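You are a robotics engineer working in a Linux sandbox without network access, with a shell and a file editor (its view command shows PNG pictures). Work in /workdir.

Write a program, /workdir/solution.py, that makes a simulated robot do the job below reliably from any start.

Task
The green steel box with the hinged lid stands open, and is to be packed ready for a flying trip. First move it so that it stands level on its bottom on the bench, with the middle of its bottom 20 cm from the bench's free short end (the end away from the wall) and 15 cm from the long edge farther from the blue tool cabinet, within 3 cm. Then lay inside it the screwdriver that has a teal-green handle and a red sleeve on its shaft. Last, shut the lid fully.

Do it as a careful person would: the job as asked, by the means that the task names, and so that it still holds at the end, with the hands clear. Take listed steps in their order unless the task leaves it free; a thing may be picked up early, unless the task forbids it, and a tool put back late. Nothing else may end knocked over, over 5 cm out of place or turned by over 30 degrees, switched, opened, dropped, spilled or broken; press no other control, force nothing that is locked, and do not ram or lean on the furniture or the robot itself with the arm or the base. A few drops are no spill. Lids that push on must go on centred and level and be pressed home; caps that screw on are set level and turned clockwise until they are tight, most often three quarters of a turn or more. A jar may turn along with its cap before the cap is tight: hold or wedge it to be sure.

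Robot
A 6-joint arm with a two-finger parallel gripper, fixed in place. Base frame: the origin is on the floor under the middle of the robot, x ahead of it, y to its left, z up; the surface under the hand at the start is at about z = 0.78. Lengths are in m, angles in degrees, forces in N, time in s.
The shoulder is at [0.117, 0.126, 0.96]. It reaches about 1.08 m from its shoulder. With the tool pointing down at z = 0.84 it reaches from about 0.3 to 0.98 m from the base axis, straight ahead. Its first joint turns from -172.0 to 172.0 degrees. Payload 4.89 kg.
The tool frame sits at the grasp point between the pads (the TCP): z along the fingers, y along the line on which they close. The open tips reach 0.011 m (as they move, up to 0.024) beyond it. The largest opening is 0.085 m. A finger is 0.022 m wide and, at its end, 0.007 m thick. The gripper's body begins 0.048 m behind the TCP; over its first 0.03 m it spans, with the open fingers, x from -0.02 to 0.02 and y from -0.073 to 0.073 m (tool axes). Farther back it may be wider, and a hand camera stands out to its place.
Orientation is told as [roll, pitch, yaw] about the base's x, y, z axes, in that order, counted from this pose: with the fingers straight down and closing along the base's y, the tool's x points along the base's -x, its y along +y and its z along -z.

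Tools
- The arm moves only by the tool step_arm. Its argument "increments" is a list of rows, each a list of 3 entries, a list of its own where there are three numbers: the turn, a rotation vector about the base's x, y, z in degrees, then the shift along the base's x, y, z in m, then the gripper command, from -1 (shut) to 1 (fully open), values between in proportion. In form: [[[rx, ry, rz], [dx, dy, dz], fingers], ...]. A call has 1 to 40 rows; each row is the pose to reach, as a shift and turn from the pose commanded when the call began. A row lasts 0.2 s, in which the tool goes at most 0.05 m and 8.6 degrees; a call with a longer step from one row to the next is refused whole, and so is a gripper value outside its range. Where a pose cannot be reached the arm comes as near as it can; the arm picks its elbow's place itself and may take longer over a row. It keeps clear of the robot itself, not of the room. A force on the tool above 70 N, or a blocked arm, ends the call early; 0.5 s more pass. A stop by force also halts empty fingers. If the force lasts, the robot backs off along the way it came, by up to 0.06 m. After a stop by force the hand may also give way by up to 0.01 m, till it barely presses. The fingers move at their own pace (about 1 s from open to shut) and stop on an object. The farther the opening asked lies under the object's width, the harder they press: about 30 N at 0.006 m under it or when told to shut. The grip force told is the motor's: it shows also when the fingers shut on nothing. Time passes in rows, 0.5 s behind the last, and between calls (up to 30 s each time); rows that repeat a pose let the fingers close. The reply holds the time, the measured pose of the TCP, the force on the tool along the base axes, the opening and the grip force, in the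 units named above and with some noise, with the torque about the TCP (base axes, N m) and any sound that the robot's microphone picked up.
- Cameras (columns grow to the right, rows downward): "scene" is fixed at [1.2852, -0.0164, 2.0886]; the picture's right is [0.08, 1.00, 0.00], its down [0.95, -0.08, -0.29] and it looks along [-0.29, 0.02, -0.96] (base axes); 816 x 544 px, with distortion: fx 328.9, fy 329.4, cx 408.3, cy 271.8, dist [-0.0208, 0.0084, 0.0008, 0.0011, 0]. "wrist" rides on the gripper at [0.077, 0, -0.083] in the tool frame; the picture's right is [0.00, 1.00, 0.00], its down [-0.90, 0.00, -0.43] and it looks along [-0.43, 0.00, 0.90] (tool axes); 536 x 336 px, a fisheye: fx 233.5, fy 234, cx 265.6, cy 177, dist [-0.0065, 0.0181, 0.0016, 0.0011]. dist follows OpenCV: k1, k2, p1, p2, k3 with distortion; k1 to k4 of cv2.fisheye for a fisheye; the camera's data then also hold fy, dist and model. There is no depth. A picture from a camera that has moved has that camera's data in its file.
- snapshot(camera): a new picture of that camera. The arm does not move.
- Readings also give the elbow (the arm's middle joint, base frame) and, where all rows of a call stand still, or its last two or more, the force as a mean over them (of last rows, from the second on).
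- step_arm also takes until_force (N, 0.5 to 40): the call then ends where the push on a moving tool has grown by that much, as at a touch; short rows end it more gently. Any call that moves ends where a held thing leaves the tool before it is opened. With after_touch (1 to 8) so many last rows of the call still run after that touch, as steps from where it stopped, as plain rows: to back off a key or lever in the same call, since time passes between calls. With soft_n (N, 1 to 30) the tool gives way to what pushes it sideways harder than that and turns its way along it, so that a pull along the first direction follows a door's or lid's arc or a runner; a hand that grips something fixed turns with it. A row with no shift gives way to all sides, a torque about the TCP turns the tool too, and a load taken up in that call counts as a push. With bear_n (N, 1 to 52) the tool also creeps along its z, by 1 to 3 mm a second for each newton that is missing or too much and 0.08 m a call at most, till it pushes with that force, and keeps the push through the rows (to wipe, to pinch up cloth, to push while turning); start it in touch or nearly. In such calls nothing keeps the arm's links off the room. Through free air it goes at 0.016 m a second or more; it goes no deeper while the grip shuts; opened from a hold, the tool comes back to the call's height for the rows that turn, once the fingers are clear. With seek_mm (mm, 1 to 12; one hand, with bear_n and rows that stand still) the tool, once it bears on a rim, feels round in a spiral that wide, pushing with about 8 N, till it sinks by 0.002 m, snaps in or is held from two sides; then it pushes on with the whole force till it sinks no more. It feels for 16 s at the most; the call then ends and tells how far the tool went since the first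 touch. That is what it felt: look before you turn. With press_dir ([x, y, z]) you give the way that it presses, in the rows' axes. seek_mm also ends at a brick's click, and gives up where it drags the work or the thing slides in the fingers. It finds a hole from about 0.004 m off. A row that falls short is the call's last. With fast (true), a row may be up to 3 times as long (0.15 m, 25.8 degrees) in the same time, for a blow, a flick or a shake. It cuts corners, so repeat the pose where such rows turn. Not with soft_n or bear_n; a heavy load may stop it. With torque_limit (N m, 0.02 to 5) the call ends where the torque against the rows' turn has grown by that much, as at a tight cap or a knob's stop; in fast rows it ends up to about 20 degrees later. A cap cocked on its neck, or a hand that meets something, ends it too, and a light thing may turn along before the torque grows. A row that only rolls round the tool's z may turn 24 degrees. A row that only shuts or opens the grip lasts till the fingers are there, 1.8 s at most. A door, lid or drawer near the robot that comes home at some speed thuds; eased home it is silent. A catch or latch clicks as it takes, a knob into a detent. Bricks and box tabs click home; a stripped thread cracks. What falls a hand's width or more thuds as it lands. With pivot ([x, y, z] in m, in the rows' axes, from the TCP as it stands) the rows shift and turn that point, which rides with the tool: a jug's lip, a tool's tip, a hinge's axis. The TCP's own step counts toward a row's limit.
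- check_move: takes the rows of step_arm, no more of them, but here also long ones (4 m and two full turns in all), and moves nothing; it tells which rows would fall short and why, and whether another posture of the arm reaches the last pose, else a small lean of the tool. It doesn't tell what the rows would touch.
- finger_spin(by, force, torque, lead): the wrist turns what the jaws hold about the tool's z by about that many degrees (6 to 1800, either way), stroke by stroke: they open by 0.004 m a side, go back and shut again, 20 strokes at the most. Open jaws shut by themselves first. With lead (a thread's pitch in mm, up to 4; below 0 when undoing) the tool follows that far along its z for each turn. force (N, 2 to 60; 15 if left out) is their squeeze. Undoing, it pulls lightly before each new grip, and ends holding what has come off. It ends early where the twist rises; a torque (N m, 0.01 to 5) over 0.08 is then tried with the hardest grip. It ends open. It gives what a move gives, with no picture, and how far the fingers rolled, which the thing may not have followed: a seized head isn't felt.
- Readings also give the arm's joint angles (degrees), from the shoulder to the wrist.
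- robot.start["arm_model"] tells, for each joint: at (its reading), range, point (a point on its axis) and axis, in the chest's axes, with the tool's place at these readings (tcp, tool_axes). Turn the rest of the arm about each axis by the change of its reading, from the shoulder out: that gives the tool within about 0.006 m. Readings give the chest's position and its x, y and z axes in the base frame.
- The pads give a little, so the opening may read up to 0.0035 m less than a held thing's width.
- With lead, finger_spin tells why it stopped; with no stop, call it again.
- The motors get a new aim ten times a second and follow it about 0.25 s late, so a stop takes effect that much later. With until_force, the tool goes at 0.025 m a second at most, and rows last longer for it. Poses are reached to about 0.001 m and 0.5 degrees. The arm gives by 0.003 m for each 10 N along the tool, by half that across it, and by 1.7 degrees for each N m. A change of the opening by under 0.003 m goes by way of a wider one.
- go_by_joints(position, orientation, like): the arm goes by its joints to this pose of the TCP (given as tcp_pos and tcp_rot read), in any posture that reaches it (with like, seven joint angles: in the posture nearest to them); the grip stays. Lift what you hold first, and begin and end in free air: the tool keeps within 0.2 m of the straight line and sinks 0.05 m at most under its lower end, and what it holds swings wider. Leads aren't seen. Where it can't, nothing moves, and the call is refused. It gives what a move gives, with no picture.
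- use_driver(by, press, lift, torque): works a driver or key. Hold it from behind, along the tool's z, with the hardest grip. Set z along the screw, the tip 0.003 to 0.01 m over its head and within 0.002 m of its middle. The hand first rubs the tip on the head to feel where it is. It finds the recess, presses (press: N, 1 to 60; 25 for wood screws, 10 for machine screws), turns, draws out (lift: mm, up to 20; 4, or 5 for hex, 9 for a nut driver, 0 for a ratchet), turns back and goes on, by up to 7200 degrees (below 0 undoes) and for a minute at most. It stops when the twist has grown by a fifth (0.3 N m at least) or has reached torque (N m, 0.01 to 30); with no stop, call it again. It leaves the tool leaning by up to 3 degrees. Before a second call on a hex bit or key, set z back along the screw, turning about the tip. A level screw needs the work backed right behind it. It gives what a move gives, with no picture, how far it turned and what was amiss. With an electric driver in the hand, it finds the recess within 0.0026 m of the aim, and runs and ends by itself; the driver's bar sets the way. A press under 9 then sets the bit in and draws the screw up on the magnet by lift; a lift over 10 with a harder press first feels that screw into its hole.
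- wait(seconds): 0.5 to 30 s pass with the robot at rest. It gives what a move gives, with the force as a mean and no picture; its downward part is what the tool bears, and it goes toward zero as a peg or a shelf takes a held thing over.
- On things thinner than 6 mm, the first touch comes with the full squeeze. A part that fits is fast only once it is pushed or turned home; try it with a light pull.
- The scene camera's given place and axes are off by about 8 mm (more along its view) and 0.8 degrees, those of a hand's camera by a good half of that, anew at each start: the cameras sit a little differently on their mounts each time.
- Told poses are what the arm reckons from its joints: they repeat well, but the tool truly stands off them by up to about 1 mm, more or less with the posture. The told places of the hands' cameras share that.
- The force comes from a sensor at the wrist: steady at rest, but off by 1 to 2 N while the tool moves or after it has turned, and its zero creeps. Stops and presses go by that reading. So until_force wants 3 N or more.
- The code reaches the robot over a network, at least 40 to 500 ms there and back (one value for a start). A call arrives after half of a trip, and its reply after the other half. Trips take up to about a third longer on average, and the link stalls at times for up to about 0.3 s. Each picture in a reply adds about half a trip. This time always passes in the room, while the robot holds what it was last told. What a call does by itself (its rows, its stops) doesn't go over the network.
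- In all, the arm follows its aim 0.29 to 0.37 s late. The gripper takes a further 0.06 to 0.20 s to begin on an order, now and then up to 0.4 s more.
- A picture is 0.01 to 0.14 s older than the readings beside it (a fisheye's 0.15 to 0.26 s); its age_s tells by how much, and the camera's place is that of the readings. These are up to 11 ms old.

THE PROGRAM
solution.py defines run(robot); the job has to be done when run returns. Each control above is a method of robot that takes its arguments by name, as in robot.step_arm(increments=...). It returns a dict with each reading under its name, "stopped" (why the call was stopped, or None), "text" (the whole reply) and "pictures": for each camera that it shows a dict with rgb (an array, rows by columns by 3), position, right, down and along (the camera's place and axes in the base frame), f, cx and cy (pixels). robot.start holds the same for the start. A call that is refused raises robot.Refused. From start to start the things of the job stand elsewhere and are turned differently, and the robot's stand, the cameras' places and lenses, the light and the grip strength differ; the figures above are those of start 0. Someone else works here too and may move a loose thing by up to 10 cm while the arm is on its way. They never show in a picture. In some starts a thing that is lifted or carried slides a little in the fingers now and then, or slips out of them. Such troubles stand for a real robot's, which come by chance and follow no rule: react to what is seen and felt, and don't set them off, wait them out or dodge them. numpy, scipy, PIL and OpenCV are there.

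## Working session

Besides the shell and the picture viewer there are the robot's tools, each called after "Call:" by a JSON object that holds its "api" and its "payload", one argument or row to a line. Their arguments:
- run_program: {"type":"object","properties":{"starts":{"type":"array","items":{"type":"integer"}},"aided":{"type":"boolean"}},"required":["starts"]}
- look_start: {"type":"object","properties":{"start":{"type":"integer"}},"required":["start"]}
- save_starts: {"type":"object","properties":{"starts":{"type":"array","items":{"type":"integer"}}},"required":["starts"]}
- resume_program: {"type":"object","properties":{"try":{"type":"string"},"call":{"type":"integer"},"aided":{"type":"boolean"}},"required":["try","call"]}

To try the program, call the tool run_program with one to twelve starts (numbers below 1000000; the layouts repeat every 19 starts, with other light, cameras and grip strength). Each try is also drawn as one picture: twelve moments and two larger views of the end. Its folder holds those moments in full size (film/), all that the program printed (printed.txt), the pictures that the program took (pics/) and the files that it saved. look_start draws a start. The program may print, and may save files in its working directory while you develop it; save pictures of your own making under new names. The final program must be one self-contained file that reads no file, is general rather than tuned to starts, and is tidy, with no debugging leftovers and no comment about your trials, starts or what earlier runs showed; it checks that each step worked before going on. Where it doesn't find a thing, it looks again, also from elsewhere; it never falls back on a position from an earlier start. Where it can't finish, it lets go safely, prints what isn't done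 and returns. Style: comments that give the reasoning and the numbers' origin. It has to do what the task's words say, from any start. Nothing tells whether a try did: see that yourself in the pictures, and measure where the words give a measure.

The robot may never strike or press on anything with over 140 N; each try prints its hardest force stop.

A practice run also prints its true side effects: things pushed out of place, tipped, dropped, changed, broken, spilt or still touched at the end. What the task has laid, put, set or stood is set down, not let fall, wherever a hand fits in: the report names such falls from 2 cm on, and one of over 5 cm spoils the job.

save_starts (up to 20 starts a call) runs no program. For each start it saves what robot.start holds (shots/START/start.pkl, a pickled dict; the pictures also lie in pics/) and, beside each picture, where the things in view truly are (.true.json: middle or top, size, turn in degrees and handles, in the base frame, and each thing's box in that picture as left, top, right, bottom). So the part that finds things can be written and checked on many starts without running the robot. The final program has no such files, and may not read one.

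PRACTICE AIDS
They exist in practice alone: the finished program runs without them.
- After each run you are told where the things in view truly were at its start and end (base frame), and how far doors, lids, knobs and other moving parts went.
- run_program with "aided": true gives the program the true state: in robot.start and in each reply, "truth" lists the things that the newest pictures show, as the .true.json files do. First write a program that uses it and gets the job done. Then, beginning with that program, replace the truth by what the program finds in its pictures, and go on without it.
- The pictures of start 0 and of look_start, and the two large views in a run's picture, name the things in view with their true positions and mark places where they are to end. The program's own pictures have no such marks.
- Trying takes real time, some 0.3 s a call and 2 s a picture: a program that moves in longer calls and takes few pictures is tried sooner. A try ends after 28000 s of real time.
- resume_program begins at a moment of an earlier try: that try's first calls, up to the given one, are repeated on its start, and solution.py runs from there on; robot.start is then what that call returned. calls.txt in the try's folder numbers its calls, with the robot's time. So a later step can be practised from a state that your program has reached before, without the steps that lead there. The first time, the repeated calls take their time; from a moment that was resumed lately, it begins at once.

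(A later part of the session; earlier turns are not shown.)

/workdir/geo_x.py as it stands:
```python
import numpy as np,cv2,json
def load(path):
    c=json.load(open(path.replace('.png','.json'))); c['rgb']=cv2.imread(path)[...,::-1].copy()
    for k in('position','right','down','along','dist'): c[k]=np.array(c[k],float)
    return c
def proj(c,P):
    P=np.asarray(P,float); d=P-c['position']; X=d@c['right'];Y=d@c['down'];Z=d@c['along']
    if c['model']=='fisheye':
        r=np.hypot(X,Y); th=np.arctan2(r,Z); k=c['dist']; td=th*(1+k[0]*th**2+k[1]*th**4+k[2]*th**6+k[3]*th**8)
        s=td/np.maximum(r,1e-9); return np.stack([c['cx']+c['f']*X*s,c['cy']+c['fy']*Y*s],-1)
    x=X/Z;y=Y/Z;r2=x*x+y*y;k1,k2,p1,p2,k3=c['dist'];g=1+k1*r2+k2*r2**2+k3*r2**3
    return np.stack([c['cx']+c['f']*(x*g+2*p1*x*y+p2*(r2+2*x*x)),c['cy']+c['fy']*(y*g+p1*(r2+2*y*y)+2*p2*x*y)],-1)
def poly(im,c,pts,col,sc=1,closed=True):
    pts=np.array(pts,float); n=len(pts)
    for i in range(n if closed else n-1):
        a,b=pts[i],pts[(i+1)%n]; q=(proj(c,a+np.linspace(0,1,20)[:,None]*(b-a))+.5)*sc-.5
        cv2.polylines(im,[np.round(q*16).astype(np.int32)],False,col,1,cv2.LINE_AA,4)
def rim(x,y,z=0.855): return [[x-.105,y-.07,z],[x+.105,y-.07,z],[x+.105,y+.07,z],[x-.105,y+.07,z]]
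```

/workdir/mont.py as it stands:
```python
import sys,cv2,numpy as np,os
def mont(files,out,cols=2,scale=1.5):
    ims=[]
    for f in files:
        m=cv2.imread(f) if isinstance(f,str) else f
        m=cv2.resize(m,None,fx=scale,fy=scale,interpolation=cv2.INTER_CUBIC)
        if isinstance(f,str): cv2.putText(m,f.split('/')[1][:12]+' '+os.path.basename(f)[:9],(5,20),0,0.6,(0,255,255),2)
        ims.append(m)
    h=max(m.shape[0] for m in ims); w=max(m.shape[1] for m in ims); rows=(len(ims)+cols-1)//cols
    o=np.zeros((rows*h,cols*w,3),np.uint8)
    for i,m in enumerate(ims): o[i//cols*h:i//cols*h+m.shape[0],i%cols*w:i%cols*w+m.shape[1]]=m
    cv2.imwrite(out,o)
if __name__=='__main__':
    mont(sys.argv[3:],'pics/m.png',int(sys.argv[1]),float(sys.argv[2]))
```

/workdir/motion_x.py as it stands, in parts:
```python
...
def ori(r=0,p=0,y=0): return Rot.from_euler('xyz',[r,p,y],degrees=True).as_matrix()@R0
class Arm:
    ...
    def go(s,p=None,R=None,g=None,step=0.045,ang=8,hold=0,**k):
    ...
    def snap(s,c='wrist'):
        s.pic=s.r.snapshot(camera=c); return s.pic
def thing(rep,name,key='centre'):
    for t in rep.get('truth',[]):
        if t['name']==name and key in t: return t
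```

```bash
cd /workdir; cut -c1-250 runs/005_start7/printed.txt | grep -v '^chest\|^elbow\|^joint' | head -64; ls runs/005_start7/pics/*wrist.png
```

```text
{'time_s': 3.6, 'tcp_pos': [0.6201, 0.4006, 1.0991], 'tcp_rot': [-0.1, 0.0, -0.1], 'force': [-0.4, -0.1, -0.1], 'torque': [0.0, -0.06, 0.0], 'opening': 0.0853, 'gripper_force': 0.0, 'stopped': None} []
    {'name': 'teal screwdriver', 'centre': [0.602, 0.462, 0.791], 'size': [0.139, 0.026, 0.022], 'yaw': 77.0, 'tilt': 0, 'foot_top_z': [0.78, 0.802]}
{'time_s': 7.8, 'tcp_pos': [0.5923, 0.4175, 0.8607], 'tcp_rot': [0.0, 0.0, 77.3], 'force': [-0.8, -0.2, 1.4], 'torque': [-0.03, -0.11, 0.05], 'opening': 0.0315, 'gripper_force': 0.1, 'stopped': None} []
{'time_s': 9.9, 'tcp_pos': [0.5916, 0.4188, 0.835], 'tcp_rot': [0.0, 0.1, 76.8], 'force': [0.5, 0.2, 0.7], 'torque': [-0.02, 0.07, 0.0], 'opening': 0.0315, 'gripper_force': 0.2, 'stopped': None} []
    {'name': 'teal screwdriver', 'centre': [0.602, 0.462, 0.791], 'size': [0.139, 0.026, 0.022], 'yaw': 77.0, 'tilt': 0, 'foot_top_z': [0.78, 0.802]}
{'time_s': 12.4, 'tcp_pos': [0.5917, 0.4174, 0.86], 'tcp_rot': [0.0, 0.1, 76.8], 'force': [0.1, -0.4, -0.4], 'torque': [0.05, 0.02, -0.01], 'opening': 0.0315, 'gripper_force': 0.0, 'stopped': None} []
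{'time_s': 14.4, 'tcp_pos': [0.5919, 0.4184, 0.8349], 'tcp_rot': [0.0, 0.1, 77.3], 'force': [0.3, 0.0, 0.8], 'torque': [-0.01, 0.03, 0.02], 'opening': 0.0315, 'gripper_force': 0.0, 'stopped': None} []
    {'name': 'teal screwdriver', 'centre': [0.602, 0.462, 0.791], 'size': [0.139, 0.026, 0.022], 'yaw': 77.0, 'tilt': 0, 'foot_top_z': [0.78, 0.802]}
{'time_s': 17.1, 'tcp_pos': [0.5922, 0.4183, 0.819], 'tcp_rot': [0.1, 0.1, 77.3], 'force': [0.1, 0.5, 0.4], 'torque': [-0.05, 0.03, 0.0], 'opening': 0.0315, 'gripper_force': 0.2, 'stopped': "stopped in row 1: the force on the tool changed by as much 
time_s: 17.1
tcp_pos: [0.5922, 0.4183, 0.819]
tcp_rot: [0.1, 0.1, 77.3]
force: [0.1, 0.5, 0.4]
torque: [-0.05, 0.03, 0.0]
opening: 0.0315
gripper_force: 0.2
stopped in row 1: the force on the tool changed by as much as was asked; the commanded pose now lies on the row's line, as far along as the tool got
    {'name': 'teal screwdriver', 'centre': [0.602, 0.462, 0.791], 'size': [0.139, 0.026, 0.022], 'yaw': 77.0, 'tilt': 0, 'foot_top_z': [0.78, 0.802]}
{'time_s': 19.3, 'tcp_pos': [0.5924, 0.4182, 0.8194], 'tcp_rot': [0.1, -0.4, 77.3], 'force': [0.5, 0.0, 0.4], 'torque': [0.01, 0.04, -0.01], 'opening': 0.0189, 'gripper_force': 24.8, 'stopped': None} []
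    {'name': 'teal screwdriver', 'centre': [0.602, 0.462, 0.791], 'size': [0.139, 0.026, 0.022], 'yaw': 77.0, 'tilt': 0, 'foot_top_z': [0.78, 0.802]}
{'time_s': 21.6, 'tcp_pos': [0.5918, 0.4181, 0.8351], 'tcp_rot': [0.2, -0.4, 77.3], 'force': [0.6, 0.1, 0.0], 'torque': [-0.02, 0.08, 0.01], 'opening': 0.0, 'gripper_force': 20.3, 'stopped': 'stopped in row 4: the held thing left the tool; the comman
    {'name': 'teal screwdriver', 'centre': [0.602, 0.462, 0.791], 'size': [0.139, 0.026, 0.022], 'yaw': 78.0, 'tilt': 0, 'foot_top_z': [0.78, 0.802]}
{'time_s': 24.3, 'tcp_pos': [0.5914, 0.4181, 1.0365], 'tcp_rot': [0.1, -0.4, 77.3], 'force': [-0.1, 0.0, -0.3], 'torque': [-0.01, -0.01, -0.02], 'opening': 0.0, 'gripper_force': 20.2, 'stopped': None} []
    {'name': 'steel battery box', 'centre': [0.728, -0.026, 0.817], 'size': [0.21, 0.14, 0.075], 'yaw': 0.0, 'tilt': 0, 'foot_top_z': [0.78, 0.855]}
{'time_s': 28.3, 'tcp_pos': [0.6835, -0.0266, 1.0594], 'tcp_rot': [0.0, -0.1, -0.2], 'force': [0.8, 0.3, -0.6], 'torque': [0.0, 0.11, -0.05], 'opening': 0.0, 'gripper_force': 20.2, 'stopped': None} []
    {'name': 'steel battery box', 'centre': [0.728, -0.026, 0.817], 'size': [0.21, 0.14, 0.075], 'yaw': 0.0, 'tilt': 0, 'foot_top_z': [0.78, 0.855]}
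    {'name': 'teal screwdriver', 'centre': [0.602, 0.462, 0.791], 'size': [0.139, 0.026, 0.022], 'yaw': 78.0, 'tilt': 0, 'foot_top_z': [0.78, 0.802]}
{'time_s': 31.4, 'tcp_pos': [0.6832, -0.0253, 0.9], 'tcp_rot': [0.0, 0.2, 0.4], 'force': [0.8, -0.3, -0.9], 'torque': [0.1, 0.09, -0.05], 'opening': 0.0, 'gripper_force': 19.7, 'stopped': None} []
    {'name': 'steel battery box', 'centre': [0.728, -0.026, 0.817], 'size': [0.21, 0.14, 0.075], 'yaw': 0.0, 'tilt': 0, 'foot_top_z': [0.78, 0.855]}
{'time_s': 37.1, 'tcp_pos': [0.6828, -0.0258, 0.8082], 'tcp_rot': [0.1, -0.2, -0.1], 'force': [-0.1, 0.1, 0.4], 'torque': [0.0, 0.0, 0.01], 'opening': 0.0, 'gripper_force': 15.2, 'stopped': "stopped in row 3: the force on the tool changed by as much 
time_s: 37.1
tcp_pos: [0.6828, -0.0258, 0.8082]
tcp_rot: [0.1, -0.2, -0.1]
force: [-0.1, 0.1, 0.4]
torque: [0.0, 0.0, 0.01]
opening: 0.0
gripper_force: 15.2
stopped in row 3: the force on the tool changed by as much as was asked; the commanded pose now lies on the row's line, as far along as the tool got
    {'name': 'teal screwdriver', 'centre': [0.602, 0.462, 0.791], 'size': [0.139, 0.026, 0.022], 'yaw': 78.0, 'tilt': 0, 'foot_top_z': [0.78, 0.802]}
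{'time_s': 39.6, 'tcp_pos': [0.6828, -0.0258, 0.8082], 'tcp_rot': [0.1, -0.2, -0.1], 'force': [0.0, -0.1, -0.5], 'torque': [0.0, 0.01, 0.01], 'opening': 0.034, 'gripper_force': 0.1, 'stopped': None} []
    {'name': 'teal screwdriver', 'centre': [0.602, 0.462, 0.791], 'size': [0.139, 0.026, 0.022], 'yaw': 78.0, 'tilt': 0, 'foot_top_z': [0.78, 0.802]}
{'time_s': 42.5, 'tcp_pos': [0.6827, -0.0257, 1.0588], 'tcp_rot': [0.0, -0.3, -0.1], 'force': [-0.1, 0.6, 0.0], 'torque': [-0.09, -0.02, -0.01], 'opening': 0.034, 'gripper_force': 0.1, 'stopped': None} []
    {'name': 'teal screwdriver', 'centre': [0.602, 0.462, 0.791], 'size': [0.139, 0.026, 0.022], 'yaw': 78.0, 'tilt': 0, 'foot_top_z': [0.78, 0.802]}
    {'name': 'battery box lid', 'centre': [0.728, 0.067, 0.927], 'handles': [[0.728, 0.104, 0.961]], 'moves': 'turns', 'axis': [-1.0, 0.0, 0.0], 'pivot': [0.728, 0.045, 0.856], 'now': 105.0, 'shut_open': [0.0, 105.0]}
{'time_s': 45.5, 'tcp_pos': [0.7281, 0.0974, 1.0485], 'tcp_rot': [0.2, 0.1, -0.2], 'force': [-0.5, -0.3, -0.3], 'torque': [0.04, -0.07, 0.0], 'opening': 0.0508, 'gripper_force': 0.1, 'stopped': None} []
    {'name': 'battery box lid', 'centre': [0.728, 0.067, 0.927], 'handles': [[0.728, 0.104, 0.961]], 'moves': 'turns', 'axis': [-1.0, 0.0, 0.0], 'pivot': [0.728, 0.045, 0.856], 'now': 105.0, 'shut_open': [0.0, 105.0]}
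{'time_s': 49.6, 'tcp_pos': [0.728, 0.0799, 0.9912], 'tcp_rot': [0.1, 0.2, -0.2], 'force': [0.0, 0.2, 0.4], 'torque': [-0.05, 0.0, 0.0], 'opening': 0.0508, 'gripper_force': 0.1, 'stopped': None} []
    {'name': 'battery box lid', 'centre': [0.728, 0.067, 0.927], 'handles': [[0.728, 0.104, 0.961]], 'moves': 'turns', 'axis': [-1.0, 0.0, 0.0], 'pivot': [0.728, 0.045, 0.856], 'now': 105.0, 'shut_open': [0.0, 105.0]}
{'time_s': 52.8, 'tcp_pos': [0.7279, 0.0575, 0.9958], 'tcp_rot': [0.1, 0.1, -0.1], 'force': [0.3, 0.9, 0.0], 'torque': [-0.06, 0.04, -0.01], 'opening': 0.0512, 'gripper_force': 0.5, 'stopped': None} []
    {'name': 'battery box lid', 'centre': [0.728, 0.066, 0.927], 'handles': [[0.728, 0.102, 0.962]], 'moves': 'turns', 'axis': [-1.0, 0.0, 0.0], 'pivot': [0.728, 0.045, 0.856], 'now': 103.7, 'shut_open': [0.0, 105.0]}
mean force: [0.13, 0.78, 0.0]
{'time_s': 56.1, 'tcp_pos': [0.7282, 0.033, 0.995], 'tcp_rot': [0.1, 0.1, -0.2], 'force': [-0.5, -0.1, 0.4], 'torque': [0.04, -0.06, 0.01], 'opening': 0.0508, 'gripper_force': 0.1, 'stopped': None} []
    {'name': 'battery box lid', 'centre': [0.728, 0.053, 0.93], 'handles': [[0.728, 0.083, 0.97]], 'moves': 'turns', 'axis': [-1.0, 0.0, 0.0], 'pivot': [0.728, 0.045, 0.856], 'now': 93.7, 'shut_open': [0.0, 105.0]}
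mean force: [-0.33, 0.26, 0.46]
{'time_s': 59.4, 'tcp_pos': [0.7281, 0.0085, 0.9914], 'tcp_rot': [0.1, 0.1, -0.2], 'force': [-0.3, -0.4, 0.0], 'torque': [0.07, -0.04, -0.01], 'opening': 0.0508, 'gripper_force': 0.1, 'stopped': None} []
    {'name': 'battery box lid', 'centre': [0.728, 0.038, 0.93], 'handles': [[0.728, 0.059, 0.975]], 'moves': 'turns', 'axis': [-1.0, 0.0, 0.0], 'pivot': [0.728, 0.045, 0.856], 'now': 82.3, 'shut_open': [0.0, 105.0]}
mean force: [-0.18, 0.0, 0.09]
{'time_s': 62.6, 'tcp_pos': [0.728, -0.0138, 0.9827], 'tcp_rot': [0.1, 0.1, -0.2], 'force': [-0.3, 0.4, 0.1], 'torque': [-0.06, -0.03, 0.0], 'opening': 0.0508, 'gripper_force': 0.1, 'stopped': None} []
    {'name': 'battery box lid', 'centre': [0.728, 0.023, 0.927], 'handles': [[0.728, 0.034, 0.976]], 'moves': 'turns', 'axis': [-1.0, 0.0, 0.0], 'pivot': [0.728, 0.045, 0.856], 'now': 70.3, 'shut_open': [0.0, 105.0]}
mean force: [-0.01, -0.04, 0.04]
{'time_s': 66.9, 'tcp_pos': [0.7275, -0.0137, 1.0828], 'tcp_rot': [0.1, 0.1, -0.2], 'force': [-0.2, -0.3, -0.1], 'torque': [0.04, -0.03, 0.0], 'opening': 0.0508, 'gripper_force': 0.0, 'stopped': None} []
time_s: 66.9
tcp_pos: [0.7275, -0.0137, 1.0828]
tcp_rot: [0.1, 0.1, -0.2]
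runs/005_start7/pics/000_wrist.png
runs/005_start7/pics/002_wrist.png
runs/005_start7/pics/006_wrist.png
runs/005_start7/pics/010_wrist.png
runs/005_start7/pics/012_wrist.png
runs/005_start7/pics/014_wrist.png
runs/005_start7/pics/017_wrist.png
runs/005_start7/pics/021_wrist.png
runs/005_start7/pics/022_wrist.png
runs/005_start7/pics/025_wrist.png
runs/005_start7/pics/028_wrist.png
runs/005_start7/pics/030_wrist.png
runs/005_start7/pics/033_wrist.png
runs/005_start7/pics/034_wrist.png
runs/005_start7/pics/036_wrist.png
runs/005_start7/pics/039_wrist.png
runs/005_start7/pics/041_wrist.png
runs/005_start7/pics/044_wrist.png
runs/005_start7/pics/046_wrist.png
runs/005_start7/pics/049_wrist.png
runs/005_start7/pics/051_wrist.png
```

```bash
cd /workdir; python3 -c "
import cv2,numpy as np
from mont import mont
mont([cv2.imread(f'runs/005_start7/pics/{n}_wrist.png')[100:336,130:400] for n in ('010','012','014','017')],'pics/m.png',2,3)
"
```

```text
(no output)
```

View /workdir/pics/m.png

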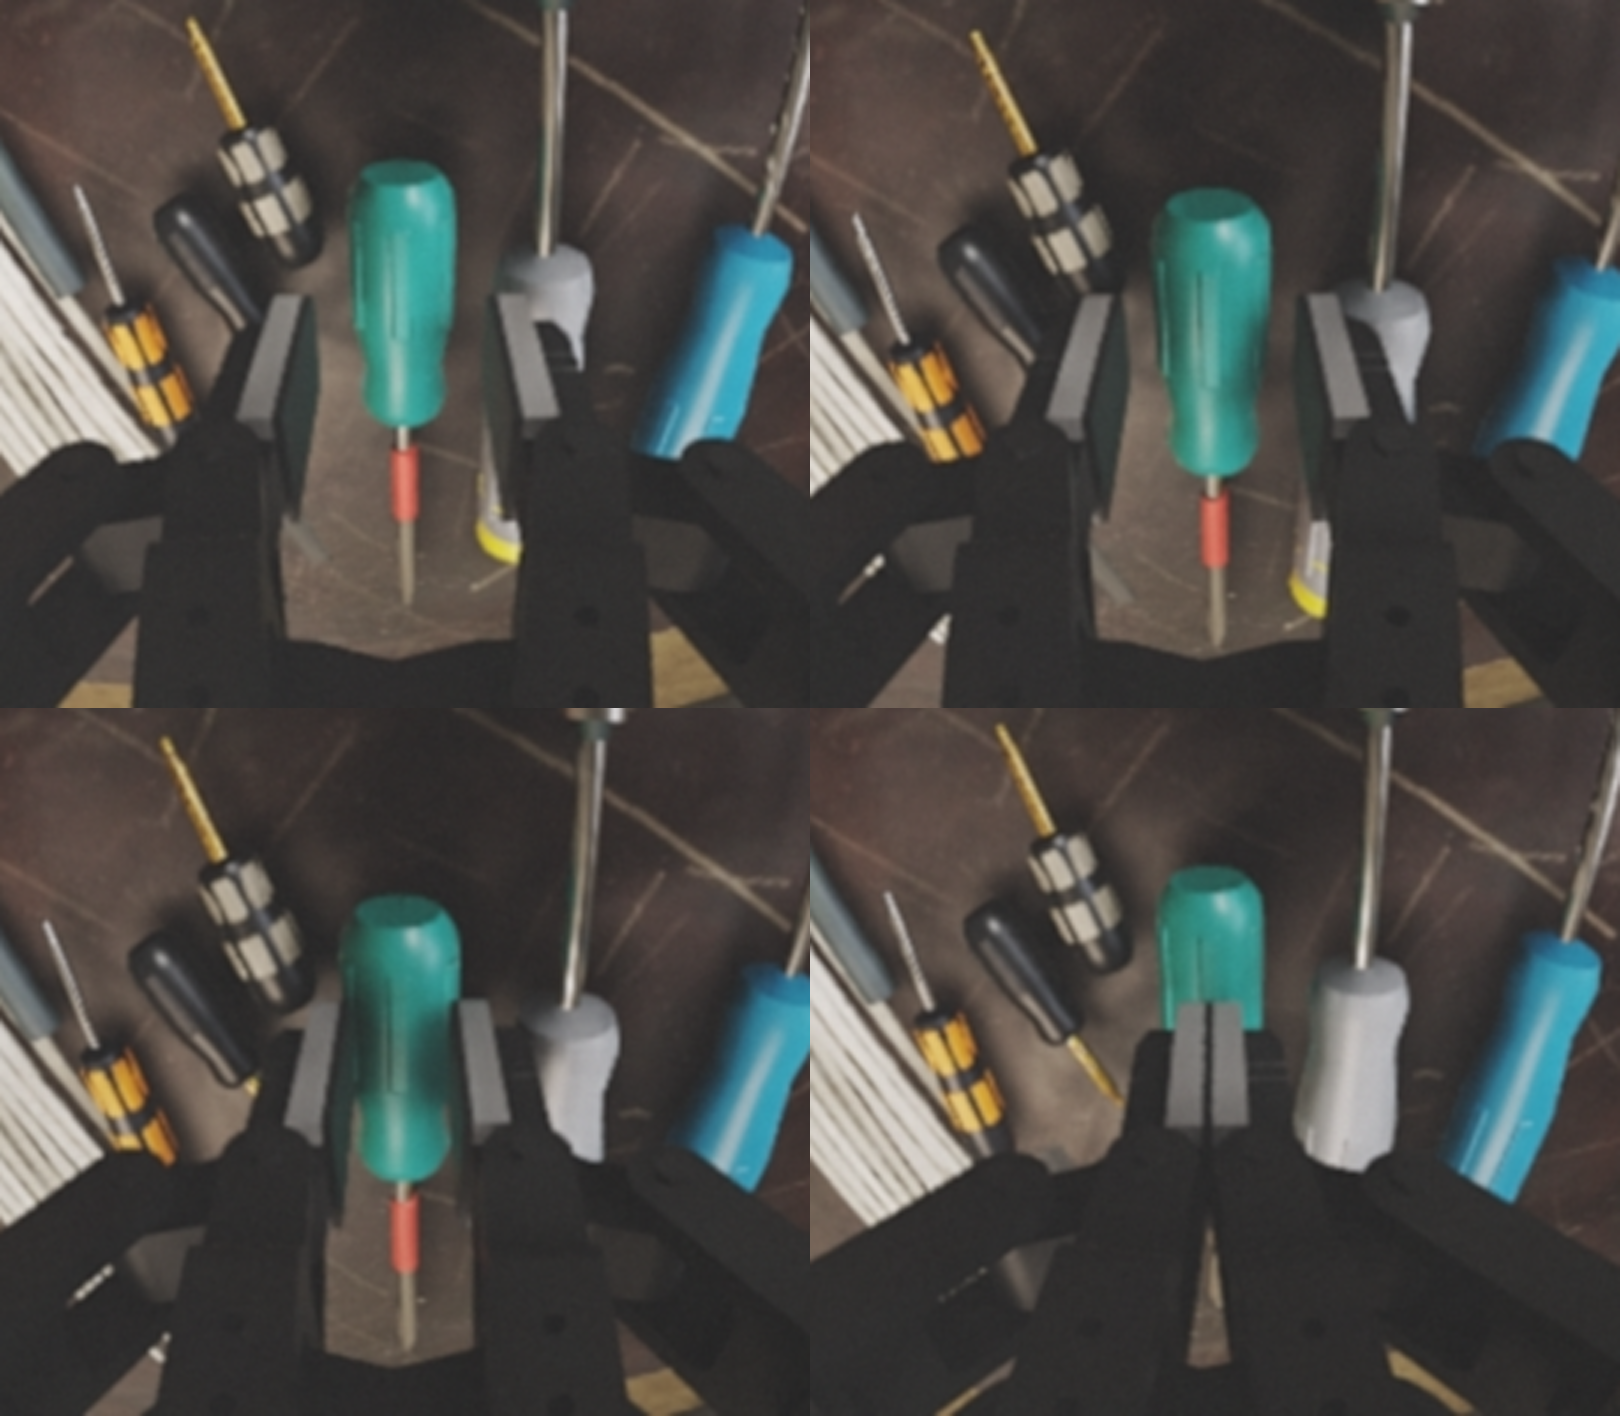

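```bash
cd /workdir; cat >> geo_x.py <<'E'
def ortho(c,origin,u,v,z,nu,nv,res):
    a,b=np.meshgrid((np.arange(nu)-nu/2)*res,(np.arange(nv)-nv/2)*res)
    P=np.array([origin[0],origin[1],z])+a[...,None]*np.array(u)+b[...,None]*np.array(v)
    q=proj(c,P).astype(np.float32)
    return cv2.remap(c['rgb'],q[...,0],q[...,1],cv2.INTER_CUBIC)
E
python3 -c "
from geo_x import *
from mont import mont
o=[]
t=np.radians(77); u=np.array([np.cos(t),np.sin(t),0]); v=np.array([np.sin(t),-np.cos(t),0])
for f in ('runs/004_start0/pics/005_wrist.png','runs/004_start0/pics/007_wrist.png','runs/005_start7/pics/006_wrist.png'):
    c=load(f); im=ortho(c,[.602,.462],u,v,0.790,1000,500,0.0002)[...,::-1].copy()
    for k in range(0,1000,50): cv2.line(im,(k,0),(k,500),(90,90,90) if k!=500 else (255,255,255),1)
    for k in range(0,500,50): cv2.line(im,(0,k),(1000,k),(90,90,90) if k!=250 else (255,255,255),1)
    o.append(im)
mont(o,'pics/m.png',1,1)
"
cat motion_x.py > solution.py; cat >> solution.py <<'E'
def run(robot):
    a=Arm(robot)
    for p,y in (([0.62,0.10,1.15],0),([0.62,0.15,1.15],90),([0.66,0.20,1.10],-90),([0.65,0.35,1.05],0),([0.85,-0.05,1.15],0)):
        a.go(p,ori(0,0,y),hold=1); a.snap(); print(p,y,[t for t in a.pic['truth'] if t['name'] in('teal screwdriver','steel battery box') and 'centre' in t])
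E
```

```text
(no output)
```

View /workdir/pics/m.png

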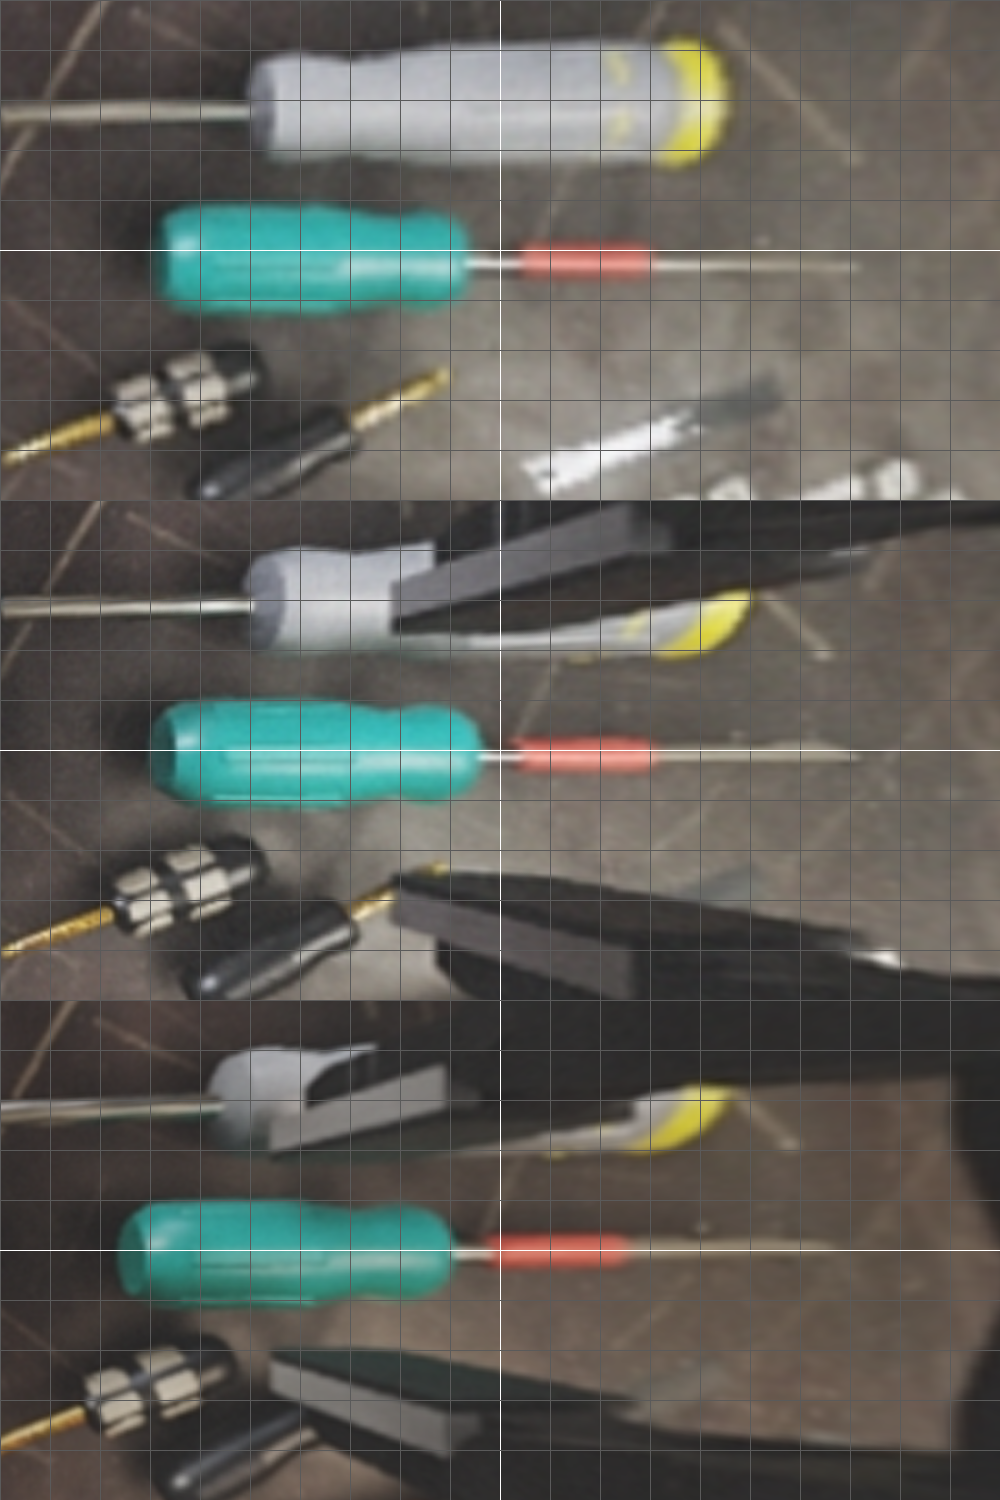

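```bash
cd /workdir; cat motion_x.py > solution.py; cat >> solution.py <<'E'
def run(robot):
    a=Arm(robot)
    e=thing(robot.start,'bare bench edge','top')['top']; y0=e[1]-0.125; x0=e[0]-0.62
    a.say=lambda:None
    a.go([x0+0.1,y0-0.05,1.1],ori(),g=-1)
    a.go([x0+0.1,y0-0.05,0.85],ori())
    for g in (-1,-0.45):
        a.go(g=g)
        for d in ((0.003,0.006,0.009,0.012,0.016,0.020,0.025,0.03) if g==-1 else (0.004,0.012,0.02,0.03,0.045,0.06,0.075,0.085)):
            z=0.78+0.0245-d
            a.go([x0+0.1,y0-(0.025 if g==-1 else 0.04 if d<0.03 else 0.08),z],ori())
            a.go([x0+0.1,y0,z],ori(),until_force=4,step=0.003)
            print(g,d,a.last['opening'],round(y0-a.p[1],4),a.p[2],a.last['force'],bool(a.last['stopped']))
            a.go(a.p-[0,0.03,0])
    a.go(a.p+[0,0,0.4],g=1)
    for p,y in (([0.62,0.10,1.15],0),([0.62,0.15,1.15],90),([0.66,0.20,1.10],0),([0.66,0.20,1.10],-90),([0.65,0.35,1.05],0),([0.85,-0.05,1.15],0)):
        a.go(p,ori(0,0,y),hold=1); a.snap(); print(p,y,[t for t in a.pic['truth'] if t['name'] in('teal screwdriver','steel battery box') and 'centre' in t])
E
```

```text
(no output)
```

Call:
{"api": "run_program", "payload": {
  "starts": [3],
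  "aided": true
}}

```text
start 3: the program ran to its end; ended at 100 s after 65 calls; force stops 0; side effects: none; picture: runs/006_start3/film.png
truly, at the start (base frame, m): steel battery box middle [1.073, -0.061, 0.817], turned 0.0 degrees; bare bench edge top [1.03, -0.075, 0.78], turned 180.0 degrees; teal screwdriver middle [0.552, 0.462, 0.791], turned 77.0 degrees; steel battery box top [1.073, -0.061, 0.783], turned 0.0 degrees; battery box lid middle [1.073, 0.032, 0.927], turned to 105.0 degrees (shut 0.0, open 105.0)
truly, at the end (base frame, m): steel battery box middle [1.073, -0.061, 0.817], turned 0.0 degrees; bare bench edge top [1.03, -0.075, 0.78], turned 180.0 degrees; teal screwdriver middle [0.552, 0.462, 0.791], turned 77.0 degrees; steel battery box top [1.073, -0.061, 0.783], turned 0.0 degrees; battery box lid middle [1.073, 0.032, 0.927], turned to 105.0 degrees (shut 0.0, open 105.0); orange left-turning propeller middle [0.85, 0.126, 0.783], turned -81.0 degrees; orange right-turning propeller middle [0.992, 0.111, 0.783], turned -44.0 degrees
truly, parts that move: battery box lid turns from 0 (shut) to 105 (open) degrees: 105 at the start, 105 to 105 on the way, 105 at the end; transmitter model wheel turns from 0 (shut) to 360 (open) degrees: -0 at the start, -0 to -0 on the way, -0 at the end; pitch stick turns from 0 (shut) to 24 (open) degrees: -0.1 at the start, -0.1 to -0.1 on the way, -0.1 at the end; beeper switch turns from -16 (shut) to 16 (open) degrees: -16 at the start, -16 to -16 on the way, -16 at the end; roll stick turns from 0 (shut) to 22 (open) degrees: -0 at the start, -0 to -0 on the way, -0 at the end
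3 [0.0, -1.2, -0.2] True
-1 0.02 0.0 0.0173 0.785 [-0.1, -1.4, -0.3] True
-1 0.025 0.0 0.0174 0.7791 [0.1, -1.0, 0.0] True
-1 0.03 0.0 0.0172 0.7746 [0.1, -0.6, 0.5] True
-0.45 0.004 0.0227 0.0201 0.8005 [-0.5, -1.8, 0.5] True
-0.45 0.012 0.0227 0.0293 0.7926 [0.5, -0.9, -0.2] True
-0.45 0.02 0.0227 0.0293 0.7846 [-0.1, -1.1, -0.7] True
-0.45 0.03 0.0227 0.0298 0.7751 [0.2, -1.9, -1.0] True
-0.45 0.045 0.0227 0.0419 0.7598 [0.3, -0.5, 0.3] True
-0.45 0.06 0.0227 0.0528 0.7449 [0.1, -1.0, 0.4] True
-0.45 0.075 0.0227 0.0608 0.7303 [-0.2, -0.6, -0.7] True
-0.45 0.085 0.0227 0.066 0.72 [0.0, 0.3, 0.0] True
[0.62, 0.1, 1.15] 0 [{'name': 'steel battery box', 'centre': [1.073, -0.061, 0.817], 'size': [0.21, 0.14, 0.075], 'yaw': 0.0, 'tilt': 0, 'foot_top_z': [0.78, 0.855]}, {'name': 'teal screwdriver', 'centre': [0.552, 0.462, 0.791], 'size': [0.139, 0.026, 0.022], 'yaw': 77.0, 'tilt': 0, 'foot_top_z': [0.78, 0.802]}]
[0.62, 0.15, 1.15] 90 [{'name': 'steel battery box', 'centre': [1.073, -0.061, 0.817], 'size': [0.21, 0.14, 0.075], 'yaw': 0.0, 'tilt': 0, 'foot_top_z': [0.78, 0.855]}, {'name': 'teal screwdriver', 'centre': [0.552, 0.462, 0.791], 'size': [0.139, 0.026, 0.022], 'yaw': 77.0, 'tilt': 0, 'foot_top_z': [0.78, 0.802]}]
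[0.66, 0.2, 1.1] 0 [{'name': 'steel battery box', 'centre': [1.073, -0.061, 0.817], 'size': [0.21, 0.14, 0.075], 'yaw': 0.0, 'tilt': 0, 'foot_top_z': [0.78, 0.855]}, {'name': 'teal screwdriver', 'centre': [0.552, 0.462, 0.791], 'size': [0.139, 0.026, 0.022], 'yaw': 77.0, 'tilt': 0, 'foot_top_z': [0.78, 0.802]}]
[0.66, 0.2, 1.1] -90 [{'name': 'steel battery box', 'centre': [1.073, -0.061, 0.817], 'size': [0.21, 0.14, 0.075], 'yaw': 0.0, 'tilt': 0, 'foot_top_z': [0.78, 0.855]}, {'name': 'teal screwdriver', 'centre': [0.552, 0.462, 0.791], 'size': [0.139, 0.026, 0.022], 'yaw': 77.0, 'tilt': 0, 'foot_top_z': [0.78, 0.802]}]
[0.65, 0.35, 1.05] 0 [{'name': 'steel battery box', 'centre': [1.073, -0.061, 0.817], 'size': [0.21, 0.14, 0.075], 'yaw': 0.0, 'tilt': 0, 'foot_top_z': [0.78, 0.855]}, {'name': 'teal screwdriver', 'centre': [0.552, 0.462, 0.791], 'size': [0.139, 0.026, 0.022], 'yaw': 77.0, 'tilt': 0, 'foot_top_z': [0.78, 0.802]}]
[0.85, -0.05, 1.15] 0 [{'name': 'steel battery box', 'centre': [1.073, -0.061, 0.817], 'size': [0.21, 0.14, 0.075], 'yaw': 0.0, 'tilt': 0, 'foot_top_z': [0.78, 0.855]}, {'name': 'teal screwdriver', 'centre': [0.552, 0.462, 0.791], 'size': [0.139, 0.026, 0.022], 'yaw': 77.0, 'tilt': 0, 'foot_top_z': [0.78, 0.802]}]
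```

```bash
cd /workdir; cut -c1-200 runs/006_start3/printed.txt
```

```text
-1 0.003 0.0 0.0107 0.8009 [0.4, -1.2, -0.2] True
-1 0.006 0.0 0.0105 0.7988 [0.3, -1.3, 0.2] True
-1 0.009 0.0 0.0158 0.7961 [0.1, -0.4, 0.5] True
-1 0.012 0.0 0.0171 0.7924 [0.6, -1.2, -0.7] True
-1 0.016 0.0 0.0172 0.7883 [0.0, -1.2, -0.2] True
-1 0.02 0.0 0.0173 0.785 [-0.1, -1.4, -0.3] True
-1 0.025 0.0 0.0174 0.7791 [0.1, -1.0, 0.0] True
-1 0.03 0.0 0.0172 0.7746 [0.1, -0.6, 0.5] True
-0.45 0.004 0.0227 0.0201 0.8005 [-0.5, -1.8, 0.5] True
-0.45 0.012 0.0227 0.0293 0.7926 [0.5, -0.9, -0.2] True
-0.45 0.02 0.0227 0.0293 0.7846 [-0.1, -1.1, -0.7] True
-0.45 0.03 0.0227 0.0298 0.7751 [0.2, -1.9, -1.0] True
-0.45 0.045 0.0227 0.0419 0.7598 [0.3, -0.5, 0.3] True
-0.45 0.06 0.0227 0.0528 0.7449 [0.1, -1.0, 0.4] True
-0.45 0.075 0.0227 0.0608 0.7303 [-0.2, -0.6, -0.7] True
-0.45 0.085 0.0227 0.066 0.72 [0.0, 0.3, 0.0] True
[0.62, 0.1, 1.15] 0 [{'name': 'steel battery box', 'centre': [1.073, -0.061, 0.817], 'size': [0.21, 0.14, 0.075], 'yaw': 0.0, 'tilt': 0, 'foot_top_z': [0.78, 0.855]}, {'name': 'teal screwdriver', 'cen
[0.62, 0.15, 1.15] 90 [{'name': 'steel battery box', 'centre': [1.073, -0.061, 0.817], 'size': [0.21, 0.14, 0.075], 'yaw': 0.0, 'tilt': 0, 'foot_top_z': [0.78, 0.855]}, {'name': 'teal screwdriver', 'c
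[0.66, 0.2, 1.1] 0 [{'name': 'steel battery box', 'centre': [1.073, -0.061, 0.817], 'size': [0.21, 0.14, 0.075], 'yaw': 0.0, 'tilt': 0, 'foot_top_z': [0.78, 0.855]}, {'name': 'teal screwdriver', 'cent
[0.66, 0.2, 1.1] -90 [{'name': 'steel battery box', 'centre': [1.073, -0.061, 0.817], 'size': [0.21, 0.14, 0.075], 'yaw': 0.0, 'tilt': 0, 'foot_top_z': [0.78, 0.855]}, {'name': 'teal screwdriver', 'ce
[0.65, 0.35, 1.05] 0 [{'name': 'steel battery box', 'centre': [1.073, -0.061, 0.817], 'size': [0.21, 0.14, 0.075], 'yaw': 0.0, 'tilt': 0, 'foot_top_z': [0.78, 0.855]}, {'name': 'teal screwdriver', 'ce
[0.85, -0.05, 1.15] 0 [{'name': 'steel battery box', 'centre': [1.073, -0.061, 0.817], 'size': [0.21, 0.14, 0.075], 'yaw': 0.0, 'tilt': 0, 'foot_top_z': [0.78, 0.855]}, {'name': 'teal screwdriver', 'c
```

```bash
cd /workdir; cat motion_x.py > solution.py; cat >> solution.py <<'E'
def run(robot):
    a=Arm(robot)
    def T(n,k='centre',c='wrist'):
        a.snap(c); t=thing(a.pic,n,k); print('   ',t); return t
    a.go([0.62,0.40,1.10],ori())
    for it in range(1):
        t=T('teal screwdriver'); sd=np.array(t['centre']); yaw=t['yaw']; u=np.array([math.cos(math.radians(yaw)),math.sin(math.radians(yaw)),0])
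        g=sd+0.052*u
        a.go([g[0],g[1],0.86],ori(0,0,yaw),g=-0.5,hold=3)
    T('teal screwdriver')
    a.go([g[0],g[1],0.807],ori(0,0,yaw),until_force=6)
    T('teal screwdriver')
    a.go(g=-1); T('teal screwdriver')
    a.go(a.p+[0,0,0.05],step=0.01,hold=3); T('teal screwdriver')
    a.go(a.p+[0,0,0.2])
    b=np.array(T('steel battery box',c='scene')['centre'])
    a.go([b[0]+0.05,b[1],1.06],ori(0,0,0)); b=np.array(T('steel battery box')['centre']); T('teal screwdriver')
    a.go([b[0]+0.05,b[1],0.9],ori(0,0,0)); b=np.array(T('steel battery box')['centre'])
    a.go([b[0]+0.05,b[1],0.80],ori(0,0,0),until_force=5);  T('teal screwdriver')
    a.go(g=-0.5); T('teal screwdriver')
    a.go(a.p+[0,0,0.25]); T('teal screwdriver')
    l=T('battery box lid'); pv=np.array(l['pivot'])
    def arc(th,r): return pv+r*np.array([0,-math.cos(math.radians(th)),math.sin(math.radians(th))])
    a.go(arc(105,0.2),ori(),g=0.2); T('battery box lid')
    a.go(arc(105,0.14),ori(),until_force=5); T('battery box lid')
    for th in (85,70,60,55,50,45):
        a.go(arc(th,0.14),step=0.005,hold=3); T('battery box lid'); print([l for l in a.last['text'].split('\n') if 'mean' in l or 'sound' in l or 'thud' in l])
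    a.go(a.p+[0,-0.05,0.1],step=0.01,hold=3); print(a.last['text']); T('battery box lid')
E
```

```text
(no output)
```

Call:
{"api": "run_program", "payload": {
  "starts": [7],
  "aided": true
}}

```text
start 7: the program ran to its end; ended at 72 s after 42 calls; force stops 0; side effects: none; picture: runs/007_start7/film.png
truly, at the start (base frame, m): steel battery box middle [0.728, -0.026, 0.817], turned 0.0 degrees; bare bench edge top [1.08, -0.075, 0.78], turned 180.0 degrees; teal screwdriver middle [0.602, 0.462, 0.791], turned 77.0 degrees; steel battery box top [0.728, -0.026, 0.783], turned 0.0 degrees; battery box lid middle [0.728, 0.067, 0.927], turned to 105.0 degrees (shut 0.0, open 105.0)
truly, at the end (base frame, m): bare bench edge top [1.08, -0.075, 0.78], turned 180.0 degrees; battery box lid middle [0.728, -0.046, 0.859], turned to -0.0 degrees (shut 0.0, open 105.0); orange left-turning propeller middle [0.9, 0.125, 0.783], turned -81.0 degrees
truly, parts that move: battery box lid turns from 0 (shut) to 105 (open) degrees: 105 at the start, -0 to 105 on the way, -0 at the end; transmitter model wheel turns from 0 (shut) to 360 (open) degrees: -0 at the start, -0 to -0 on the way, -0 at the end; pitch stick turns from 0 (shut) to 24 (open) degrees: -0.1 at the start, -0.1 to -0.1 on the way, -0.1 at the end; roll stick turns from 0 (shut) to 22 (open) degrees: -0 at the start, -0 to -0 on the way, -0 at the end; transmitter select key slides from 0 (shut) to 1 (open) mm: -0 at the start, -0 to -0 on the way, -0 at the end; transmitter back key slides from 0 (shut) to 1 (open) mm: -0 at the start, -0 to -0 on the way, -0 at the end; beeper switch turns from -16 (shut) to 16 (open) degrees: -16 at the start, -16 to -16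 on the way, -16 at the end
   {'name': 'battery box lid', 'centre': [0.728, 0.014, 0.923], 'handles': [[0.728, 0.018, 0.973]], 'moves': 'turns', 'axis': [-1.0, 0.0, 0.0], 'pivot': [0.728, 0.045, 0.856], 'now': 62.7, 'shut_open': [0.0, 105.0]}
['mean force: [0.23, -0.03, -0.17]']
{'time_s': 61.1, 'tcp_pos': [0.7278, -0.0349, 0.9707], 'tcp_rot': [-0.1, 0.1, -0.1], 'force': [1.2, -0.1, 0.3], 'torque': [-0.08, 0.04, -0.02], 'opening': 0.0508, 'gripper_force': 0.0, 'stopped': None} []
    {'name': 'battery box lid', 'centre': [0.728, 0.008, 0.92], 'handles': [[0.728, 0.009, 0.971]], 'moves': 'turns', 'axis': [-1.0, 0.0, 0.0], 'pivot': [0.728, 0.045, 0.856], 'now': 57.8, 'shut_open': [0.0, 105.0]}
['mean force: [0.82, -0.22, 0.22]']
{'time_s': 64.0, 'tcp_pos': [0.728, -0.0439, 0.9659], 'tcp_rot': [1.4, 0.1, 0.0], 'force': [-3.1, 1.9, 6.5], 'torque': [0.85, 0.04, -0.02], 'opening': 0.0521, 'gripper_force': 2.6, 'stopped': None} []
    {'name': 'battery box lid', 'centre': [0.728, 0.004, 0.917], 'handles': [[0.728, 0.0, 0.967]], 'moves': 'turns', 'axis': [-1.0, 0.0, 0.0], 'pivot': [0.728, 0.045, 0.856], 'now': 53.5, 'shut_open': [0.0, 105.0]}
['mean force: [-2.66, 2.34, 6.55]']
{'time_s': 66.8, 'tcp_pos': [0.7278, -0.0529, 0.9597], 'tcp_rot': [3.8, 0.0, -0.2], 'force': [-2.3, 4.6, 16.8], 'torque': [2.08, 0.11, -0.11], 'opening': 0.0531, 'gripper_force': 5.4, 'stopped': None} []
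    {'name': 'battery box lid', 'centre': [0.728, -0.001, 0.914], 'handles': [[0.728, -0.009, 0.964]], 'moves': 'turns', 'axis': [-1.0, 0.0, 0.0], 'pivot': [0.728, 0.045, 0.856], 'now': 49.0, 'shut_open': [0.0, 105.0]}
['mean force: [-1.95, 5.0, 16.8]']
{'time_s': 71.5, 'tcp_pos': [0.7283, -0.1049, 1.0522], 'tcp_rot': [-0.1, 0.1, 0.0], 'force': [0.2, 0.2, -0.5], 'torque': [-0.02, 0.06, 0.0], 'opening': 0.0508, 'gripper_force': 0.0, 'stopped': None} []
time_s: 71.5
tcp_pos: [0.7283, -0.1049, 1.0522]
tcp_rot: [-0.1, 0.1, 0.0]
force: [0.2, 0.2, -0.5]
mean force: [0.48, 0.27, -0.2]
torque: [-0.02, 0.06, 0.0]
opening: 0.0508
gripper_force: 0.0
joint angles: [-20.3, 24.3, 0.0, 73.4, 97.6, 90.2, -20.3]
elbow: [0.227, -0.0539, 1.3469]
joints allow a turn about the tool's z of: [190.0, -150.0]
chest position: [0.0001, 0.0001, 0.9601]
chest axes: [[1.0, 0.0, 0.0], [0.0, 1.0, 0.0], [0.0, 0.0, 1.0]]
heard: thud
    {'name': 'battery box lid', 'centre': [0.728, -0.046, 0.859], 'handles': [[0.728, -0.089, 0.886]], 'moves': 'turns', 'axis': [-1.0, -0.01, 0.0], 'pivot': [0.728, 0.028, 0.856], 'now': -0.0, 'shut_open': [0.0, 105.0]}
```

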